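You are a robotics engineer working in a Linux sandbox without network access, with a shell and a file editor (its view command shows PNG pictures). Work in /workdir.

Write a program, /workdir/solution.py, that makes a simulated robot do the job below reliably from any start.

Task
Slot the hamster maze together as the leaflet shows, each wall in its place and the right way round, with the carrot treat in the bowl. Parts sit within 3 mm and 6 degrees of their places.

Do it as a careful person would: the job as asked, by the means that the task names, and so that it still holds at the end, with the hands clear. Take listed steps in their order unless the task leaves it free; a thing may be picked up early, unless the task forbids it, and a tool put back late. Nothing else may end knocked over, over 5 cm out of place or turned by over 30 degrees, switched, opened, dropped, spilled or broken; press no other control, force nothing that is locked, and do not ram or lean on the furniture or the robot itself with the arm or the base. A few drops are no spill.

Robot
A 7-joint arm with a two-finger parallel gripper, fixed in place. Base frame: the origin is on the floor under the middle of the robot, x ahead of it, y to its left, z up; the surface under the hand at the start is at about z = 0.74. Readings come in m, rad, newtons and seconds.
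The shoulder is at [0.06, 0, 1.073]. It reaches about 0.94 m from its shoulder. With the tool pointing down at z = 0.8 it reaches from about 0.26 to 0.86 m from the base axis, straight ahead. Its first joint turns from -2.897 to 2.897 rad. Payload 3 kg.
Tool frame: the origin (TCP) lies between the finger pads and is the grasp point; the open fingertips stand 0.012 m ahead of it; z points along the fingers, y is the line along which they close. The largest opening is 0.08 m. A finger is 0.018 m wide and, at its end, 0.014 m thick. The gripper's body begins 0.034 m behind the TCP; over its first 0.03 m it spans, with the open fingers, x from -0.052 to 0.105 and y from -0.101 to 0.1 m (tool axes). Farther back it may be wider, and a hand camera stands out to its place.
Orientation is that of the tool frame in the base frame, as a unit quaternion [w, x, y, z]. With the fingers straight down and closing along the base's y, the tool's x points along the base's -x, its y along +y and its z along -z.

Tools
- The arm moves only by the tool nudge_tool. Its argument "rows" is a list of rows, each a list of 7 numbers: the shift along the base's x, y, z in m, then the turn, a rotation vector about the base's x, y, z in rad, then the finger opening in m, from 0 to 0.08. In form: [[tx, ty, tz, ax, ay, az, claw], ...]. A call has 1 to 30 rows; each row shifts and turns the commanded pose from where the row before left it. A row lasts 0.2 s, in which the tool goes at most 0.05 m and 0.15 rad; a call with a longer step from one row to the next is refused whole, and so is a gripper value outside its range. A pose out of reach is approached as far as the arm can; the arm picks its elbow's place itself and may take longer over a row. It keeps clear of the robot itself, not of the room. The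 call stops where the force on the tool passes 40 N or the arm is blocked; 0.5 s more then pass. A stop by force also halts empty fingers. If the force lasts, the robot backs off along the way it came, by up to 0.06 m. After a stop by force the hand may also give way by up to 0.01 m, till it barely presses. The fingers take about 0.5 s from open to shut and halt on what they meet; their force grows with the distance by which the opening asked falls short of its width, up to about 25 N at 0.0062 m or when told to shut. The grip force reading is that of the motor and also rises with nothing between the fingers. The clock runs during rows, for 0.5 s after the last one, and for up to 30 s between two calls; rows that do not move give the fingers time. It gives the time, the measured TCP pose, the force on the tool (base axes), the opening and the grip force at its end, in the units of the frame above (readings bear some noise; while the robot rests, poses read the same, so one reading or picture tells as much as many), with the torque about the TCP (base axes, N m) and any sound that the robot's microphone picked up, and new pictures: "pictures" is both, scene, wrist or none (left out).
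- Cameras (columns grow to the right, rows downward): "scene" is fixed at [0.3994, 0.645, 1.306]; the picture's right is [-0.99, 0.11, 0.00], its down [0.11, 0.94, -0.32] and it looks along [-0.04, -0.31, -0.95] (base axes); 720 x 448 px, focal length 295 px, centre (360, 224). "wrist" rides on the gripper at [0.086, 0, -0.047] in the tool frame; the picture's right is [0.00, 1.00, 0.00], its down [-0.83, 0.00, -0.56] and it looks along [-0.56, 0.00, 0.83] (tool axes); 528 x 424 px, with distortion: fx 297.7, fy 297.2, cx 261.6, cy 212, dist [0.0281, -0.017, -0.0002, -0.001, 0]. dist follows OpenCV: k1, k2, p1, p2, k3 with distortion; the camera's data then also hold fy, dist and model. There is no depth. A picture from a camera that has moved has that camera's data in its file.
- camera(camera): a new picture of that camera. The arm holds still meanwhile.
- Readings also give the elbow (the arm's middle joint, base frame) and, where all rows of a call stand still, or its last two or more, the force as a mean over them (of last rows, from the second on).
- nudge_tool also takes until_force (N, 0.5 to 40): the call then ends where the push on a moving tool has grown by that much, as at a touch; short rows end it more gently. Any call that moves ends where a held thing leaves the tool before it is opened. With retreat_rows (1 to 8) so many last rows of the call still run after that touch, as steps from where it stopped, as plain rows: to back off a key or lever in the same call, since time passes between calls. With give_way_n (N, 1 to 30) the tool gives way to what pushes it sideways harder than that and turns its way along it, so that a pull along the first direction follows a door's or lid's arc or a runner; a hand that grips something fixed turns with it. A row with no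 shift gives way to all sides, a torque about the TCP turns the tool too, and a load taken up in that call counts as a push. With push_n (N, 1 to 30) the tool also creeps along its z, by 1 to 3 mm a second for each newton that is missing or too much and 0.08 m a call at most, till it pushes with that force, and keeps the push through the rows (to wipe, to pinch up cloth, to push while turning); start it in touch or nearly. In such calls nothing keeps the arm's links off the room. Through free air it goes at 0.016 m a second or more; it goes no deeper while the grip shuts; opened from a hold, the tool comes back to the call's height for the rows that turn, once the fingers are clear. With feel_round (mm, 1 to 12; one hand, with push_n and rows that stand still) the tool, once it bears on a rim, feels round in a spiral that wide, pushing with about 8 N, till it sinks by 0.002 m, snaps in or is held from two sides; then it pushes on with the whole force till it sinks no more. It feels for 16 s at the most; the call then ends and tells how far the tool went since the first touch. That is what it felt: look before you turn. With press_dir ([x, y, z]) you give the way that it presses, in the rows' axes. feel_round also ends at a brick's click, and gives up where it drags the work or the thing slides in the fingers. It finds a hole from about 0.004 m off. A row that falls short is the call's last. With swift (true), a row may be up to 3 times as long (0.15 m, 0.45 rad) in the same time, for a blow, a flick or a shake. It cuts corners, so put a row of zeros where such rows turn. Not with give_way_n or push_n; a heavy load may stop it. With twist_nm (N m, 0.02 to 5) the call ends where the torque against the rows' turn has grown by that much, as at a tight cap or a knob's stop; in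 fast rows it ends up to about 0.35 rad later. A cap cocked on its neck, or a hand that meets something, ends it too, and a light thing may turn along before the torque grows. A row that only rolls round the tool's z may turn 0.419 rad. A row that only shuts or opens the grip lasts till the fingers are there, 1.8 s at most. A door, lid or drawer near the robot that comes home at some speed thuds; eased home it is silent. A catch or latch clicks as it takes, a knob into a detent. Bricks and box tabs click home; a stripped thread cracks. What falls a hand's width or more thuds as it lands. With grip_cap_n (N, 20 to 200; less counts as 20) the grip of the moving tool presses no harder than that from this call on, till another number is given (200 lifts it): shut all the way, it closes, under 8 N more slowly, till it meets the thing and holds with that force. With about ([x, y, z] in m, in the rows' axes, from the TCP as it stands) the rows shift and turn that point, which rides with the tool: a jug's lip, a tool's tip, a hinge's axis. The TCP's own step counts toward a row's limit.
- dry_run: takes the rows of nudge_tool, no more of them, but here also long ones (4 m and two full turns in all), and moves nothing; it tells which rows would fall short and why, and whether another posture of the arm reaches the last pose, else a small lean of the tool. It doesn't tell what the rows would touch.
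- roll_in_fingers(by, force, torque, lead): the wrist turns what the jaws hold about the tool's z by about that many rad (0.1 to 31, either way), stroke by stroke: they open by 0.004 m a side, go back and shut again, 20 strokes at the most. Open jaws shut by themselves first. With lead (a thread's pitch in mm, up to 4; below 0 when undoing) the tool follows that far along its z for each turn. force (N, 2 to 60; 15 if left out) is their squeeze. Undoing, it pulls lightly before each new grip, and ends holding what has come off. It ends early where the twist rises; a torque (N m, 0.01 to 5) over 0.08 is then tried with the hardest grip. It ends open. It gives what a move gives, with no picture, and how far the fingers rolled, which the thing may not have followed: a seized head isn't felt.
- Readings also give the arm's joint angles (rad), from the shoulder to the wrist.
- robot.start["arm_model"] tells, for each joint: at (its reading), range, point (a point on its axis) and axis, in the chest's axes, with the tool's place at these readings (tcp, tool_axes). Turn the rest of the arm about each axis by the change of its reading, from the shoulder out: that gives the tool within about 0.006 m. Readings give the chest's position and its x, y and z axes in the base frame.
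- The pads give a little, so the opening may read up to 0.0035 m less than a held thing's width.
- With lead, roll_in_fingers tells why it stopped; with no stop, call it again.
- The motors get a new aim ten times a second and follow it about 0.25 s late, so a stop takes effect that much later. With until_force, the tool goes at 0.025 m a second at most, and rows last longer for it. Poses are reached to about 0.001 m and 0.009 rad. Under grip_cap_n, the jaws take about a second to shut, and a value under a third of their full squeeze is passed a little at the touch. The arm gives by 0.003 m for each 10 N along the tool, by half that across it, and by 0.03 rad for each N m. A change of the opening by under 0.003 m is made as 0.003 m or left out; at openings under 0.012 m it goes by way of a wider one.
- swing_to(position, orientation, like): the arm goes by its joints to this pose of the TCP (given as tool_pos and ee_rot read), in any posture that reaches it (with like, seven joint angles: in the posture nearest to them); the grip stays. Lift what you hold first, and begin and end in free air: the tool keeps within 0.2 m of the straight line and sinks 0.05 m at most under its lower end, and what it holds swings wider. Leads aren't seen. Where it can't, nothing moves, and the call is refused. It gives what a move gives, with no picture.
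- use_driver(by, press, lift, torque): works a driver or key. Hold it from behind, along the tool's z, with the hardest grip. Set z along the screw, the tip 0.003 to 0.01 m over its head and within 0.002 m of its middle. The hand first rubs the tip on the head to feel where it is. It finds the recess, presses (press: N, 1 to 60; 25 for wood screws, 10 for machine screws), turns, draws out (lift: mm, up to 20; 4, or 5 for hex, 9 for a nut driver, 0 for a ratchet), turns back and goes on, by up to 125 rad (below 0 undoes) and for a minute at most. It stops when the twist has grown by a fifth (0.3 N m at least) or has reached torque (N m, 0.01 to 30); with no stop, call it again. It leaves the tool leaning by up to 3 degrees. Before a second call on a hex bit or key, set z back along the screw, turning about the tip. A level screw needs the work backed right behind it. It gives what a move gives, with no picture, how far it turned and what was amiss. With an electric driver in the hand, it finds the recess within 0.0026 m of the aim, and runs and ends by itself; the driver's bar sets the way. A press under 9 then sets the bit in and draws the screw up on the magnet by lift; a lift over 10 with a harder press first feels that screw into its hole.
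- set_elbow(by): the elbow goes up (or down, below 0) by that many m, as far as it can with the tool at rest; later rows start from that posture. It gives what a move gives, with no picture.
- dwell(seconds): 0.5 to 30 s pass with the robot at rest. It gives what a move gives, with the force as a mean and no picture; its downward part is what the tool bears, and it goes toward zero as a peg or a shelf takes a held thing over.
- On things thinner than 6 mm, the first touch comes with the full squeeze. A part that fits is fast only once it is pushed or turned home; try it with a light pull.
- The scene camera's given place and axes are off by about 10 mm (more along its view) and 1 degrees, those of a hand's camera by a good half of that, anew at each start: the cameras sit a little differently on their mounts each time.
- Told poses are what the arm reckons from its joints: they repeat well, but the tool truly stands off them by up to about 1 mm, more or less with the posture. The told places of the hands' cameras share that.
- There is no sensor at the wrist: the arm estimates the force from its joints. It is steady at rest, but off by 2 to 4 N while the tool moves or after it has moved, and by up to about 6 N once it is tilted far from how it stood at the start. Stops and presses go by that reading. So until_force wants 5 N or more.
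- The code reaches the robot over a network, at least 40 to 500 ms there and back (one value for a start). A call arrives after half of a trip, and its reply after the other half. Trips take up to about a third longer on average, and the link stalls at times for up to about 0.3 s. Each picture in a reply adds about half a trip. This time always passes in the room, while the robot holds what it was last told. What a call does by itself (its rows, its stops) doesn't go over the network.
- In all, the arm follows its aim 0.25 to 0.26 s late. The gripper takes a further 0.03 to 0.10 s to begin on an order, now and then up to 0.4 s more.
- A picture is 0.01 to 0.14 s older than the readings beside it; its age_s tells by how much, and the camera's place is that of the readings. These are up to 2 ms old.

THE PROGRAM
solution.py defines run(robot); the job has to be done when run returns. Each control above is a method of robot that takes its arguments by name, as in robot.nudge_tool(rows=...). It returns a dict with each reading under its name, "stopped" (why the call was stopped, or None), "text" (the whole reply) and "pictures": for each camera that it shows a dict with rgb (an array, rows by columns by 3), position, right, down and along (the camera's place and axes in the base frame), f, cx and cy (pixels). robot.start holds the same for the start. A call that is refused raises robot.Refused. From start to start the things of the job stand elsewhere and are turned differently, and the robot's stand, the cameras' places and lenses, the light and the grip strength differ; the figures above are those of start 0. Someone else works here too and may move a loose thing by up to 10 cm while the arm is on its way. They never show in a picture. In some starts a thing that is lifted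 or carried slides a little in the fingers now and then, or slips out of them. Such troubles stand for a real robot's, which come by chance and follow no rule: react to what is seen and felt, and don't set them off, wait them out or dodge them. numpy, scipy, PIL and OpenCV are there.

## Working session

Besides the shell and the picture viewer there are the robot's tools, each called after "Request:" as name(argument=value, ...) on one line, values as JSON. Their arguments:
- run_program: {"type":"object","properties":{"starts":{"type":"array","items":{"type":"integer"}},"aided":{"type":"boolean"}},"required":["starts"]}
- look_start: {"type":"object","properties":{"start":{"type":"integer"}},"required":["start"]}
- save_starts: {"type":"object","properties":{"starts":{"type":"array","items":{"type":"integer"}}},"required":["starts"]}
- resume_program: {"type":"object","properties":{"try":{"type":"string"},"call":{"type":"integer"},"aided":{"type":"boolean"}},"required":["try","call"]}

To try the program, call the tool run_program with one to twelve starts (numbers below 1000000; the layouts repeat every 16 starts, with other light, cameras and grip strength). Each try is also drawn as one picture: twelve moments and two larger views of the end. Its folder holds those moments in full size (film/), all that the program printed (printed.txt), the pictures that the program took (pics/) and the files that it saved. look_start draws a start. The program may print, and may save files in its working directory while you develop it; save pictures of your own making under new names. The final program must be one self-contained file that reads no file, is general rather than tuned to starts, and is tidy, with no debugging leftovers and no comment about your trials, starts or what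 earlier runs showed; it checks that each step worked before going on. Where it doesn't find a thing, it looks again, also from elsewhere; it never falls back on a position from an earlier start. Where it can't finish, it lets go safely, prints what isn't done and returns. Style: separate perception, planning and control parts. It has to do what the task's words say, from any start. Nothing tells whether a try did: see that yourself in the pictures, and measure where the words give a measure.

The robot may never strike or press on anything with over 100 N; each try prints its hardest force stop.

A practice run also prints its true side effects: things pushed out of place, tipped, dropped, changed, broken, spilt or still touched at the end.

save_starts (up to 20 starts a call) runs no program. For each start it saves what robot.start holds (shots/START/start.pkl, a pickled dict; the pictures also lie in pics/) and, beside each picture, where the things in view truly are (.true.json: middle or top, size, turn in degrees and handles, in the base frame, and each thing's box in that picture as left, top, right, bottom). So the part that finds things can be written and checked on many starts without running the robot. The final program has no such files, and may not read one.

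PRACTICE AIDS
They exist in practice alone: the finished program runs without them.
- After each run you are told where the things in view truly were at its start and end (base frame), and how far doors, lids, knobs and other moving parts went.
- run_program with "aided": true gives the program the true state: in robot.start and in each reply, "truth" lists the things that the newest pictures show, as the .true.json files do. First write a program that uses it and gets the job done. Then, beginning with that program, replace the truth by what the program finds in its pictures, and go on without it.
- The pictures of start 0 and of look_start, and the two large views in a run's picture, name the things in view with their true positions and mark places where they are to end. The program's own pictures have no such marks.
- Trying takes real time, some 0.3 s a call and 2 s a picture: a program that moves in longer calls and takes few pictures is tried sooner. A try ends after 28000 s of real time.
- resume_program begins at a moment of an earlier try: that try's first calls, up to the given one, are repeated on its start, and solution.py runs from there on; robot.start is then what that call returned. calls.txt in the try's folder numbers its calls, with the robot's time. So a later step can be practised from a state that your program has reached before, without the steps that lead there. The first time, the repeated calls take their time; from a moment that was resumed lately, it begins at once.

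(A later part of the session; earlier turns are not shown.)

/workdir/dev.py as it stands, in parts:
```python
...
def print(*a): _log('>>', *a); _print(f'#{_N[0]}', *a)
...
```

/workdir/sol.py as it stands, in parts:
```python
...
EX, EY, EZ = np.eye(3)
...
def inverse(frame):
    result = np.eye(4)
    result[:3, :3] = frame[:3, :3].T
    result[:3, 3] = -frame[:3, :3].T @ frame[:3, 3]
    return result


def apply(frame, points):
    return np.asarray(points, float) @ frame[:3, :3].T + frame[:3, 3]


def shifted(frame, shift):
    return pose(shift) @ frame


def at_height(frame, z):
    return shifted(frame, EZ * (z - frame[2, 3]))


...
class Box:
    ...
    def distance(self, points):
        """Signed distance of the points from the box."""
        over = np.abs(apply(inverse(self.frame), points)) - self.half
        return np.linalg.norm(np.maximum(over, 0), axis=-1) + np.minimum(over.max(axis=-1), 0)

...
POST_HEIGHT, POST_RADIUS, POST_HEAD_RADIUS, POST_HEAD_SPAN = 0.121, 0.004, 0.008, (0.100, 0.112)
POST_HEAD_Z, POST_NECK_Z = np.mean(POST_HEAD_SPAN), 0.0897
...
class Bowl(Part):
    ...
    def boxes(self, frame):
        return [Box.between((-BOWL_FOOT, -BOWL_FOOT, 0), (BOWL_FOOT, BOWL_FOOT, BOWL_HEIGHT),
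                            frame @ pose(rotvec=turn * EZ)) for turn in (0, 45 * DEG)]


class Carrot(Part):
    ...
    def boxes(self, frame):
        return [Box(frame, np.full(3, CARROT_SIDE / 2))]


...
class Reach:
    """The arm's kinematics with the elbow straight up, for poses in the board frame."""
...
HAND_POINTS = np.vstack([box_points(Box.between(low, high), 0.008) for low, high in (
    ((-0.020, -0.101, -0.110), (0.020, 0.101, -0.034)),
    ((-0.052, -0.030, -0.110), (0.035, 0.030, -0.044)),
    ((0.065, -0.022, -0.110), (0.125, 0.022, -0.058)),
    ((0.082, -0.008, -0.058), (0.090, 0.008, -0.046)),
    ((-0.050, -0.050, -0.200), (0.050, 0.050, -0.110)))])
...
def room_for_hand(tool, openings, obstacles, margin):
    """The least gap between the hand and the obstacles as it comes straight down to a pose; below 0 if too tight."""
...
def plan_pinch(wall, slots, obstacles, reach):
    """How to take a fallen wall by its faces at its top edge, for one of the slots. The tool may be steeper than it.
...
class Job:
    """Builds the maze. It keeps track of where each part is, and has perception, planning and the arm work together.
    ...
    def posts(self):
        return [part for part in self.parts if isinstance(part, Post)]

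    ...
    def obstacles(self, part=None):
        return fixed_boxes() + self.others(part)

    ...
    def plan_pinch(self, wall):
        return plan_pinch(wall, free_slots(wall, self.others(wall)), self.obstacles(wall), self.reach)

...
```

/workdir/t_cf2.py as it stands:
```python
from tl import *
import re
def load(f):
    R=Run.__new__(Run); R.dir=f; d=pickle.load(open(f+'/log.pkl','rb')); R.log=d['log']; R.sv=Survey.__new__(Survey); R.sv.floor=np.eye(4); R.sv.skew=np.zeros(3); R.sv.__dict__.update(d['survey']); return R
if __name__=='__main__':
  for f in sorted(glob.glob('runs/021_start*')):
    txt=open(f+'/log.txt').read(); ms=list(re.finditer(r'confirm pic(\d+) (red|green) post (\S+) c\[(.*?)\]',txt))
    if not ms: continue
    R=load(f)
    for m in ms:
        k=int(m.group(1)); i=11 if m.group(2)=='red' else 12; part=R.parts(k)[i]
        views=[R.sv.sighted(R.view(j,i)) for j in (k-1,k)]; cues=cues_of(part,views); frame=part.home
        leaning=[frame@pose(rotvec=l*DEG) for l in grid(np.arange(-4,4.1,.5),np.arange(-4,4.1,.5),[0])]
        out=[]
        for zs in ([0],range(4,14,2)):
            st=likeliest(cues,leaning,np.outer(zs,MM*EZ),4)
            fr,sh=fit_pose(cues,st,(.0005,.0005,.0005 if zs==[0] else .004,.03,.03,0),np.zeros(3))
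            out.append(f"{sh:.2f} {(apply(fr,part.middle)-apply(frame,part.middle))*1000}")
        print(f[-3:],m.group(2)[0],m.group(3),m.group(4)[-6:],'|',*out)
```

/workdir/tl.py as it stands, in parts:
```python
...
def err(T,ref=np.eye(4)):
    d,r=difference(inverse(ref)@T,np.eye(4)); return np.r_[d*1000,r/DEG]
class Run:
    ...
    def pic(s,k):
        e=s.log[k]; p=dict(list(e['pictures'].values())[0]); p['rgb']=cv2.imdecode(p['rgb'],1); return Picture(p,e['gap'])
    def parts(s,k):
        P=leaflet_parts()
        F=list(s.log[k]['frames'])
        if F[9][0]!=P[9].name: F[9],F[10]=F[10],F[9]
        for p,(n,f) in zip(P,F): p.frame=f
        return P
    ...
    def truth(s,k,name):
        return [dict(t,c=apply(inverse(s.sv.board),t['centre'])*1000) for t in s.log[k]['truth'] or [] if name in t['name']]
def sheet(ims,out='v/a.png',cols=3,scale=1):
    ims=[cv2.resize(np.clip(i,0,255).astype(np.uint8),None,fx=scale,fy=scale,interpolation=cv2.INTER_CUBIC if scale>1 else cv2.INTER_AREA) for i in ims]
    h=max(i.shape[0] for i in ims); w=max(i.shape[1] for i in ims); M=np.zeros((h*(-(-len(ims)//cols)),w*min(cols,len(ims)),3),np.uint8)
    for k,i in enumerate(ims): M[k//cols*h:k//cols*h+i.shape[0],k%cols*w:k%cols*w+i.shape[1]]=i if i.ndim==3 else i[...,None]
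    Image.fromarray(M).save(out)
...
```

```bash
cd /workdir && awk '/^   #/{n=substr($1,2)+0} n>=458 && n<=512' runs/060_start0/log.txt | grep -v "in slot\|search\|locate\|overview" | cut -c1-190 | head -60; echo; awk '/^   #/{n=substr($1,2)+0} n>=614 && n<=645' runs/060_start11/log.txt | grep -v "in slot\|search\|overview" | cut -c1-150 | head -40
```

```text
   #458 nudge t1070 at[315.   17.7   9.9] off[0.7 0.4 4.2] [ 0.3 -0.4  0.1] F[-0.1 -0.6  2. ] gap 79.0 q3 0.29 w-0.3,0.8 TOUCH
   #459 nudge t1072 at[314.2  17.7  10. ] off[-0.8 -0.   0.1] [-0.2  0.4 -0.1] F[1.2 0.2 1.4] gap 68.9 q3 0.29 w-0.3,0.8 
   #460 nudge t1073 at[313.9  17.6  17.7] off[-1.1 -0.1 -0.2] [-0.2  0.3 -0.1] F[-2.1  1.4 -2.4] gap 68.9 q3 0.30 w-0.3,0.8 
   #461 nudge t1076 at[314.   17.7  37.9] off[-1.1 -0.1 -0. ] [-0.2  0.3 -0.1] F[-0.6  0.2 -1.1] gap 68.9 q3 0.30 w-0.3,0.8 
   #462 nudge t1080 at[-117.4    2.7  133.5] off[-0.9 -0.2 -0.5] [-0.2  0.4 -0.2] F[-0.   2.4 -0.2] gap 68.9 q3 0.51 w-0.3,0.7 
   #463 nudge t1082 at[-117.5    2.7  121.5] off[ -1.   -0.3 111.5] [-0.2  0.6 -0.3] F[-2.1 -0.9  0.9] gap 68.9 q3 0.50 w-0.3,0.7 TOUCH
   #464 nudge t1083 at[-117.5    2.9  121.7] off[-0.1  0.2  0.2] [ 0.1 -0.2 -0. ] F[-1.5 -1.2  0.2] gap 77.9 q3 0.50 w-0.3,0.7 
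   #465 nudge t1084 at[-117.7    2.7  162.1] off[-0.3 -0.   0.6] [ 0.1 -0.  -0. ] F[-0.6 -0.2 -0.7] gap 77.9 q3 0.53 w-0.2,0.8 
   #466 nudge t1088 at[216.7 -68.3 301.2] off[ 0.5 -0.4  0.7] [ 0.1 -0.4 -0. ] F[-1.5 -1.9  0.1] gap 77.9 q3 0.36 w0.1,1.4 
   #468 nudge t1091 at[ 41.9  38.  309.1] off[ 0.4 -0.1  0.5] [ 0.1 -0.5  0.1] F[1.1 0.4 0.5] gap 77.9 q3 0.41 w-0.5,1.7 
   #470 nudge t1094 at[-162.2  -64.7  288.9] off[ 0.  -0.3  0.9] [ 0.3 -0.2  0.1] F[0.4 0.4 3.6] gap 77.9 q3 0.59 w-0.4,0.9 
   #472 nudge t1097 at[-37.4   7.9 288.8] off[-0.2  0.1  0.8] [ 0.4 -0.3  0.2] F[-0.8 -1.9  2.4] gap 77.9 q3 0.37 w0.2,1.4 
 pinch c[-117.6    2.9   72.2] yaw 88.9 roll -89.5 pitch 0.0 TRUE c[-117.9    3.3   71.5] yaw -2 tilt 90 z[70. 74.] hold[-103.    0.   50.] roll 59
   #474 nudge t1123 at[-174.4 -100.5   73. ] off[ 0.2 -1.4  0.2] [-0.5  0.5  1.5] F[ 4.3 -8.3  9.2] gap 42.8 q3 0.55 w-1.3,1.3 
   #475 nudge t1124 at[-174.4 -100.5   72.5] off[ 0.2 -1.4 -0.3] [-0.3  0.1  1.2] F[  4.4 -13.9  11.5] gap 42.8 q3 0.55 w-1.3,1.4 
   #476 nudge t1125 at[-169.7 -100.8   71.3] off[-35.2  -0.9  -1.2] [-0.1  0.2  1.3] F[ 4.2 -2.7  5.1] gap 42.8 q3 0.54 w-1.3,1.3 TOUCH
>> brown cross wall: the fingers met something at the brown cross wall
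   #477 nudge t1126 at[-169.8 -100.5   71.3] off[-0.1  0.3  0. ] [-0.1  0.   0.1] F[ 4.2 -4.7  2.6] gap 62.8 q3 0.54 w-1.3,1.3 
   #478 nudge t1128 at[-170.  -100.4  160.1] off[-0.3  0.4  0.1] [ 0.1  0.  -0.4] F[ 1.7 -2.1  2.8] gap 62.8 q3 0.60 w-1.2,1.3 
   #479 nudge t1132 at[215.4 -67.5 300.5] off[-0.8  0.5 -0. ] [-0.2 -0.2 -0.2] F[-1.1 -0.6  1.2] gap 62.8 q3 0.02 w0.2,1.4 
   #481 nudge t1135 at[ 40.9  37.4 308. ] off[-0.6 -0.7 -0.6] [ 0.2 -0.1 -0.3] F[-1.1 -1.6 -0.3] gap 62.8 q3 0.12 w-0.3,1.7 
   #483 nudge t1145 at[-159.3  -63.7  256.1] off[-0.9 -0.2  0.2] [ 0.2 -0.1 -0.4] F[-0.6 -1.3  2.1] gap 62.8 q3 0.31 w-0.5,0.8 
   #485 nudge t1148 at[-34.    8.5 255.9] off[-0.5 -0.2  0.1] [-0.  -0.2  0.1] F[-2.2 -1.5  2.7] gap 62.8 q3 0.14 w0.3,1.3 
 found pic159 c[-117.7    2.9   72.4] yaw 88.9 roll -89.4 pitch 0.1 TRUE c[-118.6    4.    71.5] yaw -2 tilt 90 z[70. 74.]
 pinch c[-117.7    2.9   72.4] yaw 88.9 roll -89.4 pitch 0.1 TRUE c[-118.6    4.    71.5] yaw -2 tilt 90 z[70. 74.] hold[-98.   0.  50.] roll 59
   #487 nudge t1170 at[-176.6  -93.1  148.6] off[-1.9  0.9 75.4] [-0.   0.3 -0.3] F[ 1.6 -0.7  5.3] gap 42.8 q3 0.32 w-1.1,1.3 row 16: the force on the tool passed its limi
>> brown cross wall: the arm was stopped on its way (stopped in row 16: the force on the tool passed its limit at 40 N (the readings are from after the stop); the commanded pose is now the m
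   #488 nudge t1171 at[-176.5  -93.1  149. ] off[ 0.1 -0.1  0.4] [ 0.3 -0.4  0.1] F[ 2.3 -1.4  5.4] gap 62.8 q3 0.32 w-1.1,1.3 
   #489 nudge t1172 at[-176.2  -93.3  159.8] off[ 0.4 -0.2 -0.2] [ 0.3 -0.8 -0. ] F[-0.  -1.4  2.9] gap 62.8 q3 0.32 w-1.1,1.3 
   #490 nudge t1176 at[216.6 -67.9 300.8] off[0.4 0.1 0.3] [ 0.2 -0.5 -0.2] F[-0.7  1.  -0.1] gap 62.8 q3 -0.23 w0.3,1.4 
   #492 nudge t1179 at[ 42.3  38.3 308.2] off[ 0.8  0.2 -0.4] [ 0.1 -0.8  0.1] F[-0.8 -3.6  2.1] gap 62.8 q3 -0.17 w-0.2,1.6 
   #493 nudge t1180 at[ 41.3  38.4 308.6] off[-0.2  0.3  0. ] [-0.2  0.1  0.1] F[-2.5 -0.1 -0.9] gap 62.8 q3 -0.17 w-0.2,1.7 
   #495 nudge t1190 at[-162.2  -63.2  253.5] off[-0.4  0.7  0.9] [-0.1  0.2 -0. ] F[ 1.6 -0.5  1.9] gap 62.8 q3 0.04 w-0.5,0.8 
   #497 nudge t1193 at[-38.3   8.5 253.1] off[-1.4  0.2  0.5] [-0.1  0.2  0.1] F[-0.7 -1.3  1.3] gap 62.8 q3 -0.12 w0.3,1.3 
 found pic163 c[-117.8    2.9   72.4] yaw 88.9 roll -89.5 pitch 0.1 TRUE c[-118.6    4.    71.5] yaw -2 tilt 90 z[70. 74.]
 pinch c[-117.8    2.9   72.4] yaw 88.9 roll -89.5 pitch 0.1 TRUE c[-118.6    4.    71.5] yaw -2 tilt 90 z[70. 74.] hold[-103.    0.   50.] roll 59
   #499 nudge t1217 at[-176.3  -98.7  139.2] off[-1.6  0.3 66.1] [-0.1  0.7  0.1] F[ 1.3 -2.3  3.2] gap 42.8 q3 0.01 w-1.1,1.2 row 16: the force on the tool passed its limi
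>> brown cross wall: the arm was stopped on its way (stopped in row 16: the force on the tool passed its limit at 40 N (the readings are from after the stop); the commanded pose is now the m
   #500 nudge t1218 at[-176.2  -98.8  139.5] off[ 0.1 -0.1  0.3] [ 0.1 -0.3 -0.2] F[ 3.4 -3.8  4.8] gap 62.8 q3 0.01 w-1.1,1.2 
   #501 nudge t1219 at[-176.5  -98.9  160.1] off[-0.1 -0.3  0.1] [ 0.4 -0.6 -0.6] F[ 0.8 -2.8  4. ] gap 62.8 q3 0.02 w-1.1,1.2 
   #502 nudge t1223 at[215.8 -67.7 300.2] off[-0.4  0.3 -0.3] [-0.3 -0.5 -0.1] F[-1.5 -2.6  2.2] gap 62.8 q3 -0.59 w0.3,1.4 
   #504 nudge t1226 at[ 41.5  38.2 308.7] off[-0.   0.   0.1] [-0.4 -0.5 -0.2] F[-0.9 -1.8  0.5] gap 62.8 q3 -0.48 w-0.1,1.6 
   #506 nudge t1236 at[-161.2  -65.2  252.1] off[-0.4 -0.3 -0.3] [ 0.  -0.9 -0.2] F[ 2.7 -0.   2.1] gap 62.8 q3 -0.33 w-0.6,0.9 
   #507 nudge t1237 at[-160.6  -64.4  251.9] off[ 0.2  0.5 -0.5] [ 0.2  0.2 -0.2] F[-1.8 -1.9  1.7] gap 62.8 q3 -0.33 w-0.5,0.8 
   #509 nudge t1240 at[-35.9   7.3 252.5] off[-0.1  0.   0.2] [-0.   0.2 -0.2] F[-1.2 -0.9  0.9] gap 62.8 q3 -0.53 w0.5,1.4 
 found pic167 c[-117.7    2.9   72.5] yaw -91.1 roll 89.5 pitch -0.1 TRUE c[-118.6    4.    71.5] yaw -2 tilt 90 z[70. 74.]
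 pinch c[-117.7    2.9   72.5] yaw -91.1 roll 89.5 pitch -0.1 TRUE c[-118.6    4.    71.5] yaw -2 tilt 90 z[70. 74.] hold[98.  0. 50.] roll 59
   #511 nudge t1264 at[-173.7  -93.4  140.9] off[ 0.9  0.7 67.7] [ 0.4 -0.1 -0.2] F[ 2.1 -2.1  3.6] gap 42.8 q3 -0.41 w-1.0,1.1 row 16: the force on the tool passed its limi
>> brown cross wall: the arm was stopped on its way (stopped in row 16: the force on the tool passed its limit at 40 N (the readings are from after the stop); the commanded pose is now the m
   #512 nudge t1265 at[-173.7  -93.4  141.1] off[ 0.1 -0.1  0.2] [0. 0. 0.] F[ 2.8 -2.8  4.1] gap 62.8 q3 -0.41 w-1.0,1.1 

   #614 nudge t1263 at[365.6 -61.7 182.9] off[ 0.4 -0.9  0.7] [ 0.1  0.  -0. ] F[ 0.1 -0.5 -1. ] gap 19.9 q3 0.51 w-0.7,0.5 
   #616 nudge t1266 at[395.5 -85.6 182.8] off[ 0.2 -0.6  0.6] [ 0.  -0.2 -0.1] F[0.7 0.1 0.2] gap 19.9 q3 0.57 w-0.3,1.6 
 locate pic191 0.79 c[401.6  15.1 -10.3] yaw 89.9 roll 110.3 pitch -0.1
 found pic191 c[401.6  15.1 -10.3] yaw 89.9 roll 110.3 pitch -0.1 TRUE c[402.7  13.8 -11.1] yaw 180 tilt 111 z[-25.   4.]
 shove c[401.6  15.1 -10.3] yaw 89.9 roll 110.3 pitch -0.1 to c[365.6  15.1  -0. ] yaw 89.9 roll 90.0 pitch 0.0 tool [449.1  15.1 -11.4] [  0.1 180.  
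   #618 nudge t1299 at[449.6  14.7  28.6] off[ 0.5 -0.4 -0. ] [-0.3 -0.1 -0.1] F[-0.2 -1.2 -0.6] gap 0.0 q3 0.12 w-0.1,1.1 
   #619 nudge t1302 at[449.6  14.2 -12. ] off[ 0.4 -0.9 -0.6] [-0.3 -0.1 -0.1] F[ 1.4 -0.8 -0.1] gap 0.0 q3 0.12 w-0.1,1.1 
   #620 nudge t1307 at[409.7  14.   -0.5] off[ 2.6 -1.1  1.9] [-0.3 -0.2 -0.2] F[ 3.7 -0.8  3.1] gap 0.0 q3 0.12 w-0.1,0.9 
   #621 nudge t1309 at[411.9  14.1  37.7] off[ 0.8 -1.   0.1] [ 0.2 -0.1 -0.1] F[ 0.1 -0.7  0.2] gap 0.0 q3 0.12 w-0.1,1.0 
   #622 nudge t1313 at[216.8 -69.  300. ] off[ 0.6 -1.1 -0.6] [-0.1 -0.3 -0.2] F[ 1.4 -1.  -1.3] gap 0.0 q3 0.64 w0.0,1.4 
   #624 nudge t1316 at[ 42.2  37.1 307.9] off[ 0.7 -1.  -0.7] [ 0.1 -0.2  0. ] F[-0.2 -0.4 -0.5] gap 0.0 q3 0.61 w-0.5,1.7 
   #626 nudge t1320 at[321.6 -52.7 177.8] off[ 0.5 -0.9 -0.7] [-0.   0.3 -0.2] F[-0.4 -0.8 -1. ] gap 0.0 q3 0.56 w-0.8,0.5 
   #628 nudge t1322 at[375.5 -59.5 177.6] off[-0.4 -1.5 -0.9] [-0.  -0.3 -0. ] F[ 0.4 -1.2 -0.4] gap 0.0 q3 0.62 w-0.3,1.6 
   #629 nudge t1324 at[376.3 -57.7 178.6] off[0.4 0.3 0.1] [ 0.   0.1 -0. ] F[ 0.6 -1.1 -0.2] gap 0.0 q3 0.62 w-0.3,1.6 
 locate pic195 0.84 c[387.2  14.8  -6.9] yaw -90.1 roll -116.7 pitch 0.1
 shove c[387.2  14.8  -6.9] yaw -90.1 roll -116.7 pitch 0.1 to c[363.2  14.8  -0. ] yaw -90.1 roll -90.0 pitch 0.0 tool [439.1  14.7 -11.4] [ 127.2 -1
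   #631 nudge t1356 at[439.4  15.4  28.6] off[ 0.3  0.6 -0. ] [-0.   0.2  0. ] F[-0.6 -0.5 -0.7] gap 0.0 q3 0.41 w-0.4,1.1 
   #632 nudge t1359 at[439.5  14.6 -11.1] off[ 0.4 -0.1  0.3] [-0.   0.2  0. ] F[ 0.6 -1.   0.3] gap 0.0 q3 0.39 w-0.4,1.1 
   #633 nudge t1363 at[413.4  15.   -0.3] off[4.3 0.2 2.1] [ 0.1 -0.1  0. ] F[-0.1 -0.1 -0.8] gap 0.0 q3 0.43 w-0.5,1.0 TOUCH
   #634 nudge t1365 at[417.7  14.8  40.1] off[ 0.2 -0.1  0.4] [-0.  0.  0.] F[ 1.  -0.7 -1.7] gap 0.0 q3 0.44 w-0.5,1.0 
   #635 nudge t1368 at[216.4 -68.  300.7] off[ 0.2 -0.   0.1] [0.  0.2 0. ] F[ 0.6 -0.7 -0.9] gap 0.0 q3 0.78 w-0.0,1.4 
   #636 set_e t1369 at[216.4 -68.  300.8] off[ 0.2 -0.   0.2] [0.  0.2 0. ] F[ 1.5 -0.1 -0.8] gap 0.0 q3 0.44 w0.1,1.4  out of reach, approached as fa
   #638 nudge t1372 at[ 41.6  37.7 308.6] off[ 0.1 -0.4  0. ] [ 0.3  0.1 -0.3] F[ 0.1  0.6 -0.1] gap 0.0 q3 0.47 w-0.5,1.7 
   #640 nudge t1376 at[323.  -52.2 178.6] off[ 0.1 -0.3  0.1] [-0.1 -0.1 -0.1] F[-0.1  0.3 -0.1] gap 0.0 q3 0.34 w-0.6,0.5 
   #642 nudge t1379 at[377.9 -58.9 178.2] off[ 0.2 -1.  -0.3] [ 0. -0.  0.] F[ 0.3  0.  -0.6] gap 0.0 q3 0.45 w-0.2,1.6 
 locate pic199 0.86 c[387.7  14.7  -7.2] yaw 89.9 roll 116.5 pitch -0.1
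 shove c[387.7  14.7  -7.2] yaw 89.9 roll 116.5 pitch -0.1 to c[363.7  14.7  -0. ] yaw 89.9 roll 90.0 pitch 0.0 tool [439.7  14.6 -11.4] [ 127.3 -127.
   #644 nudge t1412 at[439.8  13.6  28.5] off[ 0.1 -1.  -0.1] [-0.1  0.1  0.3] F[-0.1 -0.4 -0.1] gap 0.0 q3 0.26 w-0.3,1.1 
   #645 nudge t1414 at[440.1  13.6 -11.9] off[ 0.4 -1.  -0.5] [-0.1  0.1  0.3] F[ 0.4  0.6 -0.9] gap 0.0 q3 0.25 w-0.3,1.1 
```

```bash
cd /workdir && ls runs/060_start0/pics | sed -n 1,6p; cat mont.py; sed -n 20,40p tl.py
```

```text
000_scene.json
000_scene.png
000_wrist.json
000_wrist.png
002_wrist.json
002_wrist.png
import sys
from PIL import Image
def mont(files, out, cols=3, scale=1.0):
    ims=[Image.open(f).convert('RGB') for f in files]
    ims=[i.resize((int(i.width*scale),int(i.height*scale)),Image.LANCZOS) for i in ims]
    w=max(i.width for i in ims);h=max(i.height for i in ims)
    rows=(len(ims)+cols-1)//cols
    M=Image.new('RGB',(w*cols,h*rows))
    for k,i in enumerate(ims): M.paste(i,((k%cols)*w,(k//cols)*h))
    M.save(out)
if __name__=='__main__':
    mont(sys.argv[4:],sys.argv[1],int(sys.argv[2]),float(sys.argv[3]))
        for p,(n,f) in zip(P,F): p.frame=f
        return P
    def view(s,k,but=None):
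        P=s.parts(k)
        if k>4: s.sv.board=s.log[k].get('board',s.sv.board); s.sv.floor=s.log[k]['floor']
        return s.sv.view(s.pic(k),[b for i,p in enumerate(P) if p.frame is not None and i!=but for b in p.boxes(p.frame)])
    def truth(s,k,name):
        return [dict(t,c=apply(inverse(s.sv.board),t['centre'])*1000) for t in s.log[k]['truth'] or [] if name in t['name']]
def sheet(ims,out='v/a.png',cols=3,scale=1):
    ims=[cv2.resize(np.clip(i,0,255).astype(np.uint8),None,fx=scale,fy=scale,interpolation=cv2.INTER_CUBIC if scale>1 else cv2.INTER_AREA) for i in ims]
    h=max(i.shape[0] for i in ims); w=max(i.shape[1] for i in ims); M=np.zeros((h*(-(-len(ims)//cols)),w*min(cols,len(ims)),3),np.uint8)
    for k,i in enumerate(ims): M[k//cols*h:k//cols*h+i.shape[0],k%cols*w:k%cols*w+i.shape[1]]=i if i.ndim==3 else i[...,None]
    Image.fromarray(M).save(out)
def dots(view,pts,im=None,col=(255,0,255),scale=1):
    im=cv2.resize(view.picture.rgb,None,fx=scale,fy=scale,interpolation=cv2.INTER_CUBIC) if im is None else im
    for x,y in (view.picture.project(view.eye,pts)+.5)*scale-.5:
        if 0<=x<im.shape[1]-1 and 0<=y<im.shape[0]-1: im[int(round(y)),int(round(x))]=col
    return im
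```

```bash
cd /workdir && cat > t_h1.py <<'E'
from tl import *
R=Run('060_start0'); d=pickle.load(open(R.dir+'/log.pkl','rb'))
job=Job.__new__(Job); job.reach=Reach(d['start']); 
for k in (155,159,163,167):
    P_=R.parts(k+1); job.parts=P_; job.reach.board=R.log[k+1]['board']
    st=d['state'][R.log[k]['n']]
    for p,(f,rest,dn) in zip(P_,st['frames']): p.frame=f
    w=P_[10]; tool,o,hold=job.plan_pinch(w)
    print(k,err(tool),'room',room_for_hand(tool,(o,.004),job.obstacles(w),.006))
    pre=shifted(tool,.04*w.frame[:3,2])
    for z in (.149,.14,.073):
        T=at_height(pre,z)
        for p in job.posts():
            top=apply(p.frame,POST_HEIGHT*EZ); hd=apply(p.frame,POST_HEAD_Z*EZ)
            if p.colour=='red': print('  ',z,p.colour,top*1000,'top in tool',apply(inverse(T),top)*1000,'gap',min(b.distance(apply(T,HAND_POINTS)).min() for b in p.boxes(p.frame)))
E
python t_h1.py
```

```text
155 [-134.53  -99.85   72.43  -94.11   82.92  -37.46] room 0.0010809601790357148
   0.149 red [-300. -109.  105.] top in tool [ -9.49 104.43 -82.35] gap 0.0007085754491377994
   0.14 red [-300. -109.  105.] top in tool [-10.73  96.84 -87.02] gap -0.004408370570432689
   0.073 red [-300. -109.  105.] top in tool [ -20.     40.34 -121.81] gap -0.006495362723406943
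159 [-134.63  -94.81   72.82  -94.17   83.01  -37.54] room 6.435528339162016e-05
   0.149 red [-300. -109.  105.] top in tool [ -4.42 104.43 -83.4 ] gap -0.00024358033475237184
   0.14 red [-300. -109.  105.] top in tool [ -5.65  96.84 -88.09] gap -0.004193242154159962
   0.073 red [-300. -109.  105.] top in tool [ -14.82   40.37 -122.96] gap -0.006218652417265387
163 [-134.8   -99.81   72.71  -94.09   82.99  -37.57] room 0.0011203180195735324
   0.149 red [-300. -109.  105.] top in tool [ -9.18 104.27 -82.19] gap 0.000701495453555176
   0.14 red [-300. -109.  105.] top in tool [-10.42  96.68 -86.87] gap -0.00466899063665762
   0.073 red [-300. -109.  105.] top in tool [ -19.61   40.17 -121.67] gap -0.006211712182286604
167 [-134.66  -94.81   72.83  -94.14   82.99  -37.57] room 8.640173543559703e-05
   0.149 red [-300. -109.  105.] top in tool [ -4.39 104.35 -83.45] gap -0.00032759423925766973
   0.14 red [-300. -109.  105.] top in tool [ -5.63  96.76 -88.13] gap -0.004281547924436566
   0.073 red [-300. -109.  105.] top in tool [ -14.8    40.27 -122.96] gap -0.0062422609007613886
```

View /workdir/runs/060_start0/film.png

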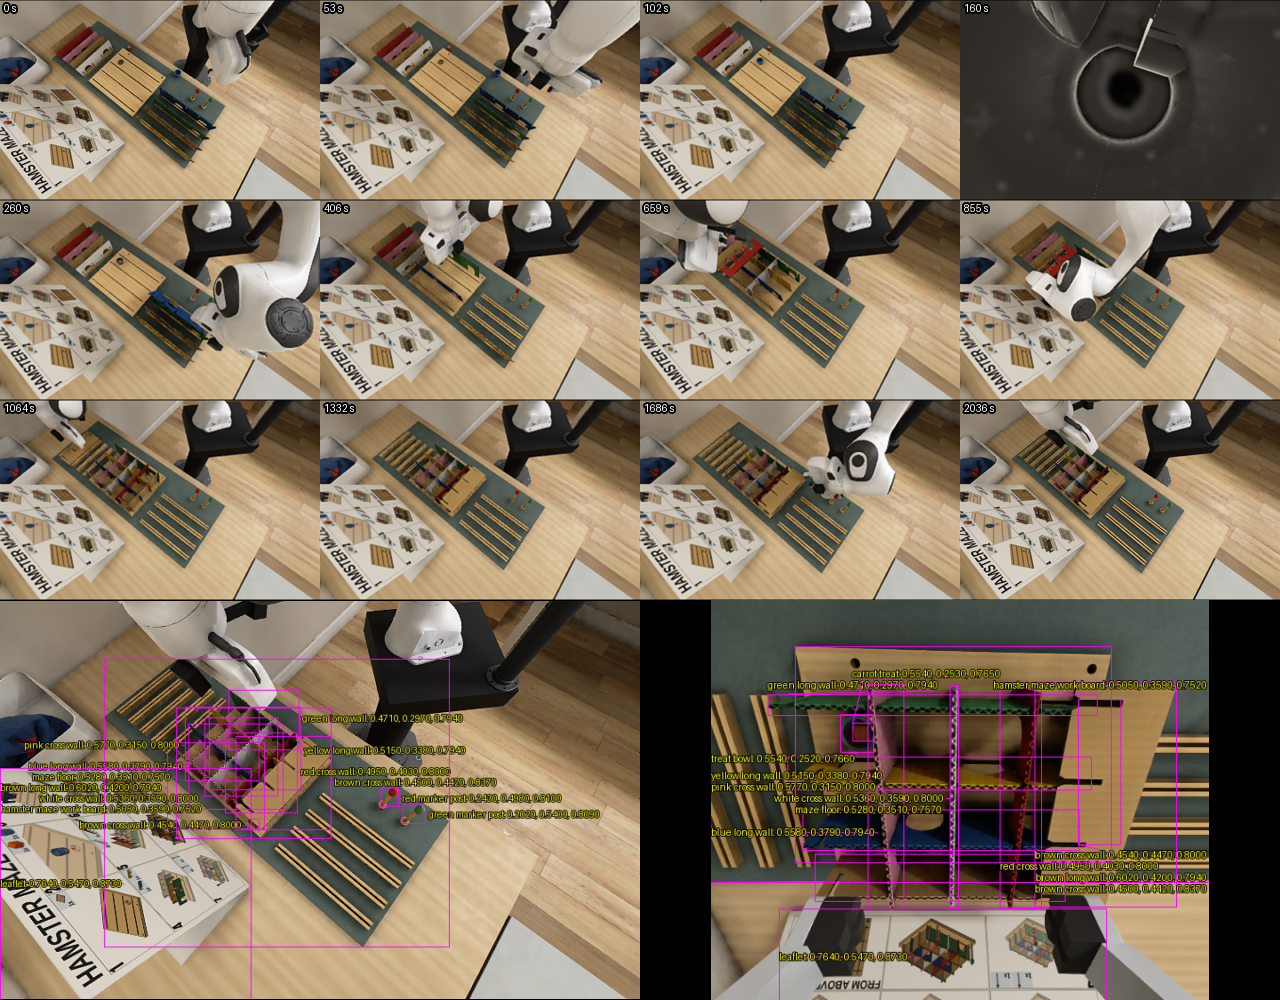

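```bash
cd /workdir && cat t_fc.py; cat > t_h2.py <<'E'
from tl import *
R=Run('060_start14'); print(R.truth(87,'brown cross'))
sheet([R.pic(k).rgb for k in (84,85,86,87)],cols=2)
E
python t_h2.py
```

```text
# cases of lost walls from aided harness runs -> fc.pkl
from t_cf2 import *
import warnings; warnings.simplefilter('ignore')
def cases(f):
    L=open(f+'/log.txt').read().split('\n'); out=[]; ov=before=None; lost=False; name=''
    for i,l in enumerate(L):
        if l.startswith('=='): name=l[3:].split(' (')[0]; lost=False; before=None
        if m:=re.match(r' overview pics (\d+) (\d+)',l):
            ov=int(m.group(1))
            if lost and before is not None:
                last=ov+1
                for x in L[i+1:]:
                    if m:=re.match(r' (locate|found) pic(\d+)',x): last=int(m.group(2))
                    if x.startswith((' found','>>',' overview')): break
                out.append((name,before,ov,last)); lost=False
        if l.startswith(' take') and ov is not None: before=ov
        if l.startswith('>>') and 'LET GO' in l: lost=True
    return out
if __name__=='__main__':
    C=[]
    for f in sorted(sum((glob.glob(f'runs/{r}_start*') for r in sys.argv[1:]),[])):
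        R=None
        for n,b,o,last in cases(f):
            R=R or load(f); P=R.parts(o)
            if f<'runs/056':
                for p,(_,fr) in zip(P,R.log[o]['frames']): pass
            i=[k for k,p in enumerate(P) if p.frame is None and p.name==n][0]; wall=P[i]
            wall.rest=[x for x in (R.parts(b+k)[i].frame for k in (1,2,3)) if x is not None][0]
            if slot_at(wall.rest) is None: print('?',f,n); continue
            before=[R.view(k,i) for k in (b,b+1)]; views=[R.sv.sighted(R.view(k,i)) for k in range(o,last+1)]
            others=[p for k,p in enumerate(P) if k!=i and p.frame is not None]
            T=[dict(t,c=apply(inverse(R.sv.board),t['centre'])) for k in range(o,last+1) for t in R.log[k]['truth'] if t['name']==n]
            T=[t for t in T if all(np.linalg.norm(t['c']-apply(p.frame,p.middle))>.004 for p in others)]
            t=T[-1]; flat=np.degrees(np.arcsin(min(1,(np.diff(t['foot_top_z'])[0]-.002)/wall.shape.height)))
            C.append(dict(name=f[5:8]+'_'+f.split('start')[1]+' '+n[:-5],wall=wall,before=before,views=views[:2],close=views[2:],c=t['c'],tilt=t['tilt'],home=np.linalg.norm((t['c']-apply(wall.rest,wall.middle))@wall.rest[:3,1:3])<.003))
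    pickle.dump(C,open('fc.pkl','wb')); print(len(C),sum(c['home'] for c in C))
    print('; '.join(f"{c['name']} {len(c['close'])} t{c['tilt']}" for c in C if not c['home']))
[{'name': 'brown cross wall', 'centre': [0.59, 0.294, 0.835], 'size': [0.004, 0.206, 0.07], 'yaw': -45.0, 'tilt': 0, 'foot_top_z': [0.8, 0.87], 'c': array([-18.12,  10.91,  69.29])}, {'name': 'brown cross wall', 'centre': [0.864, 0.027, 0.784], 'size': [0.004, 0.206, 0.07], 'yaw': -45.0, 'tilt': 0, 'foot_top_z': [0.749, 0.819], 'c': array([364.43,  15.81,  18.32])}]
```

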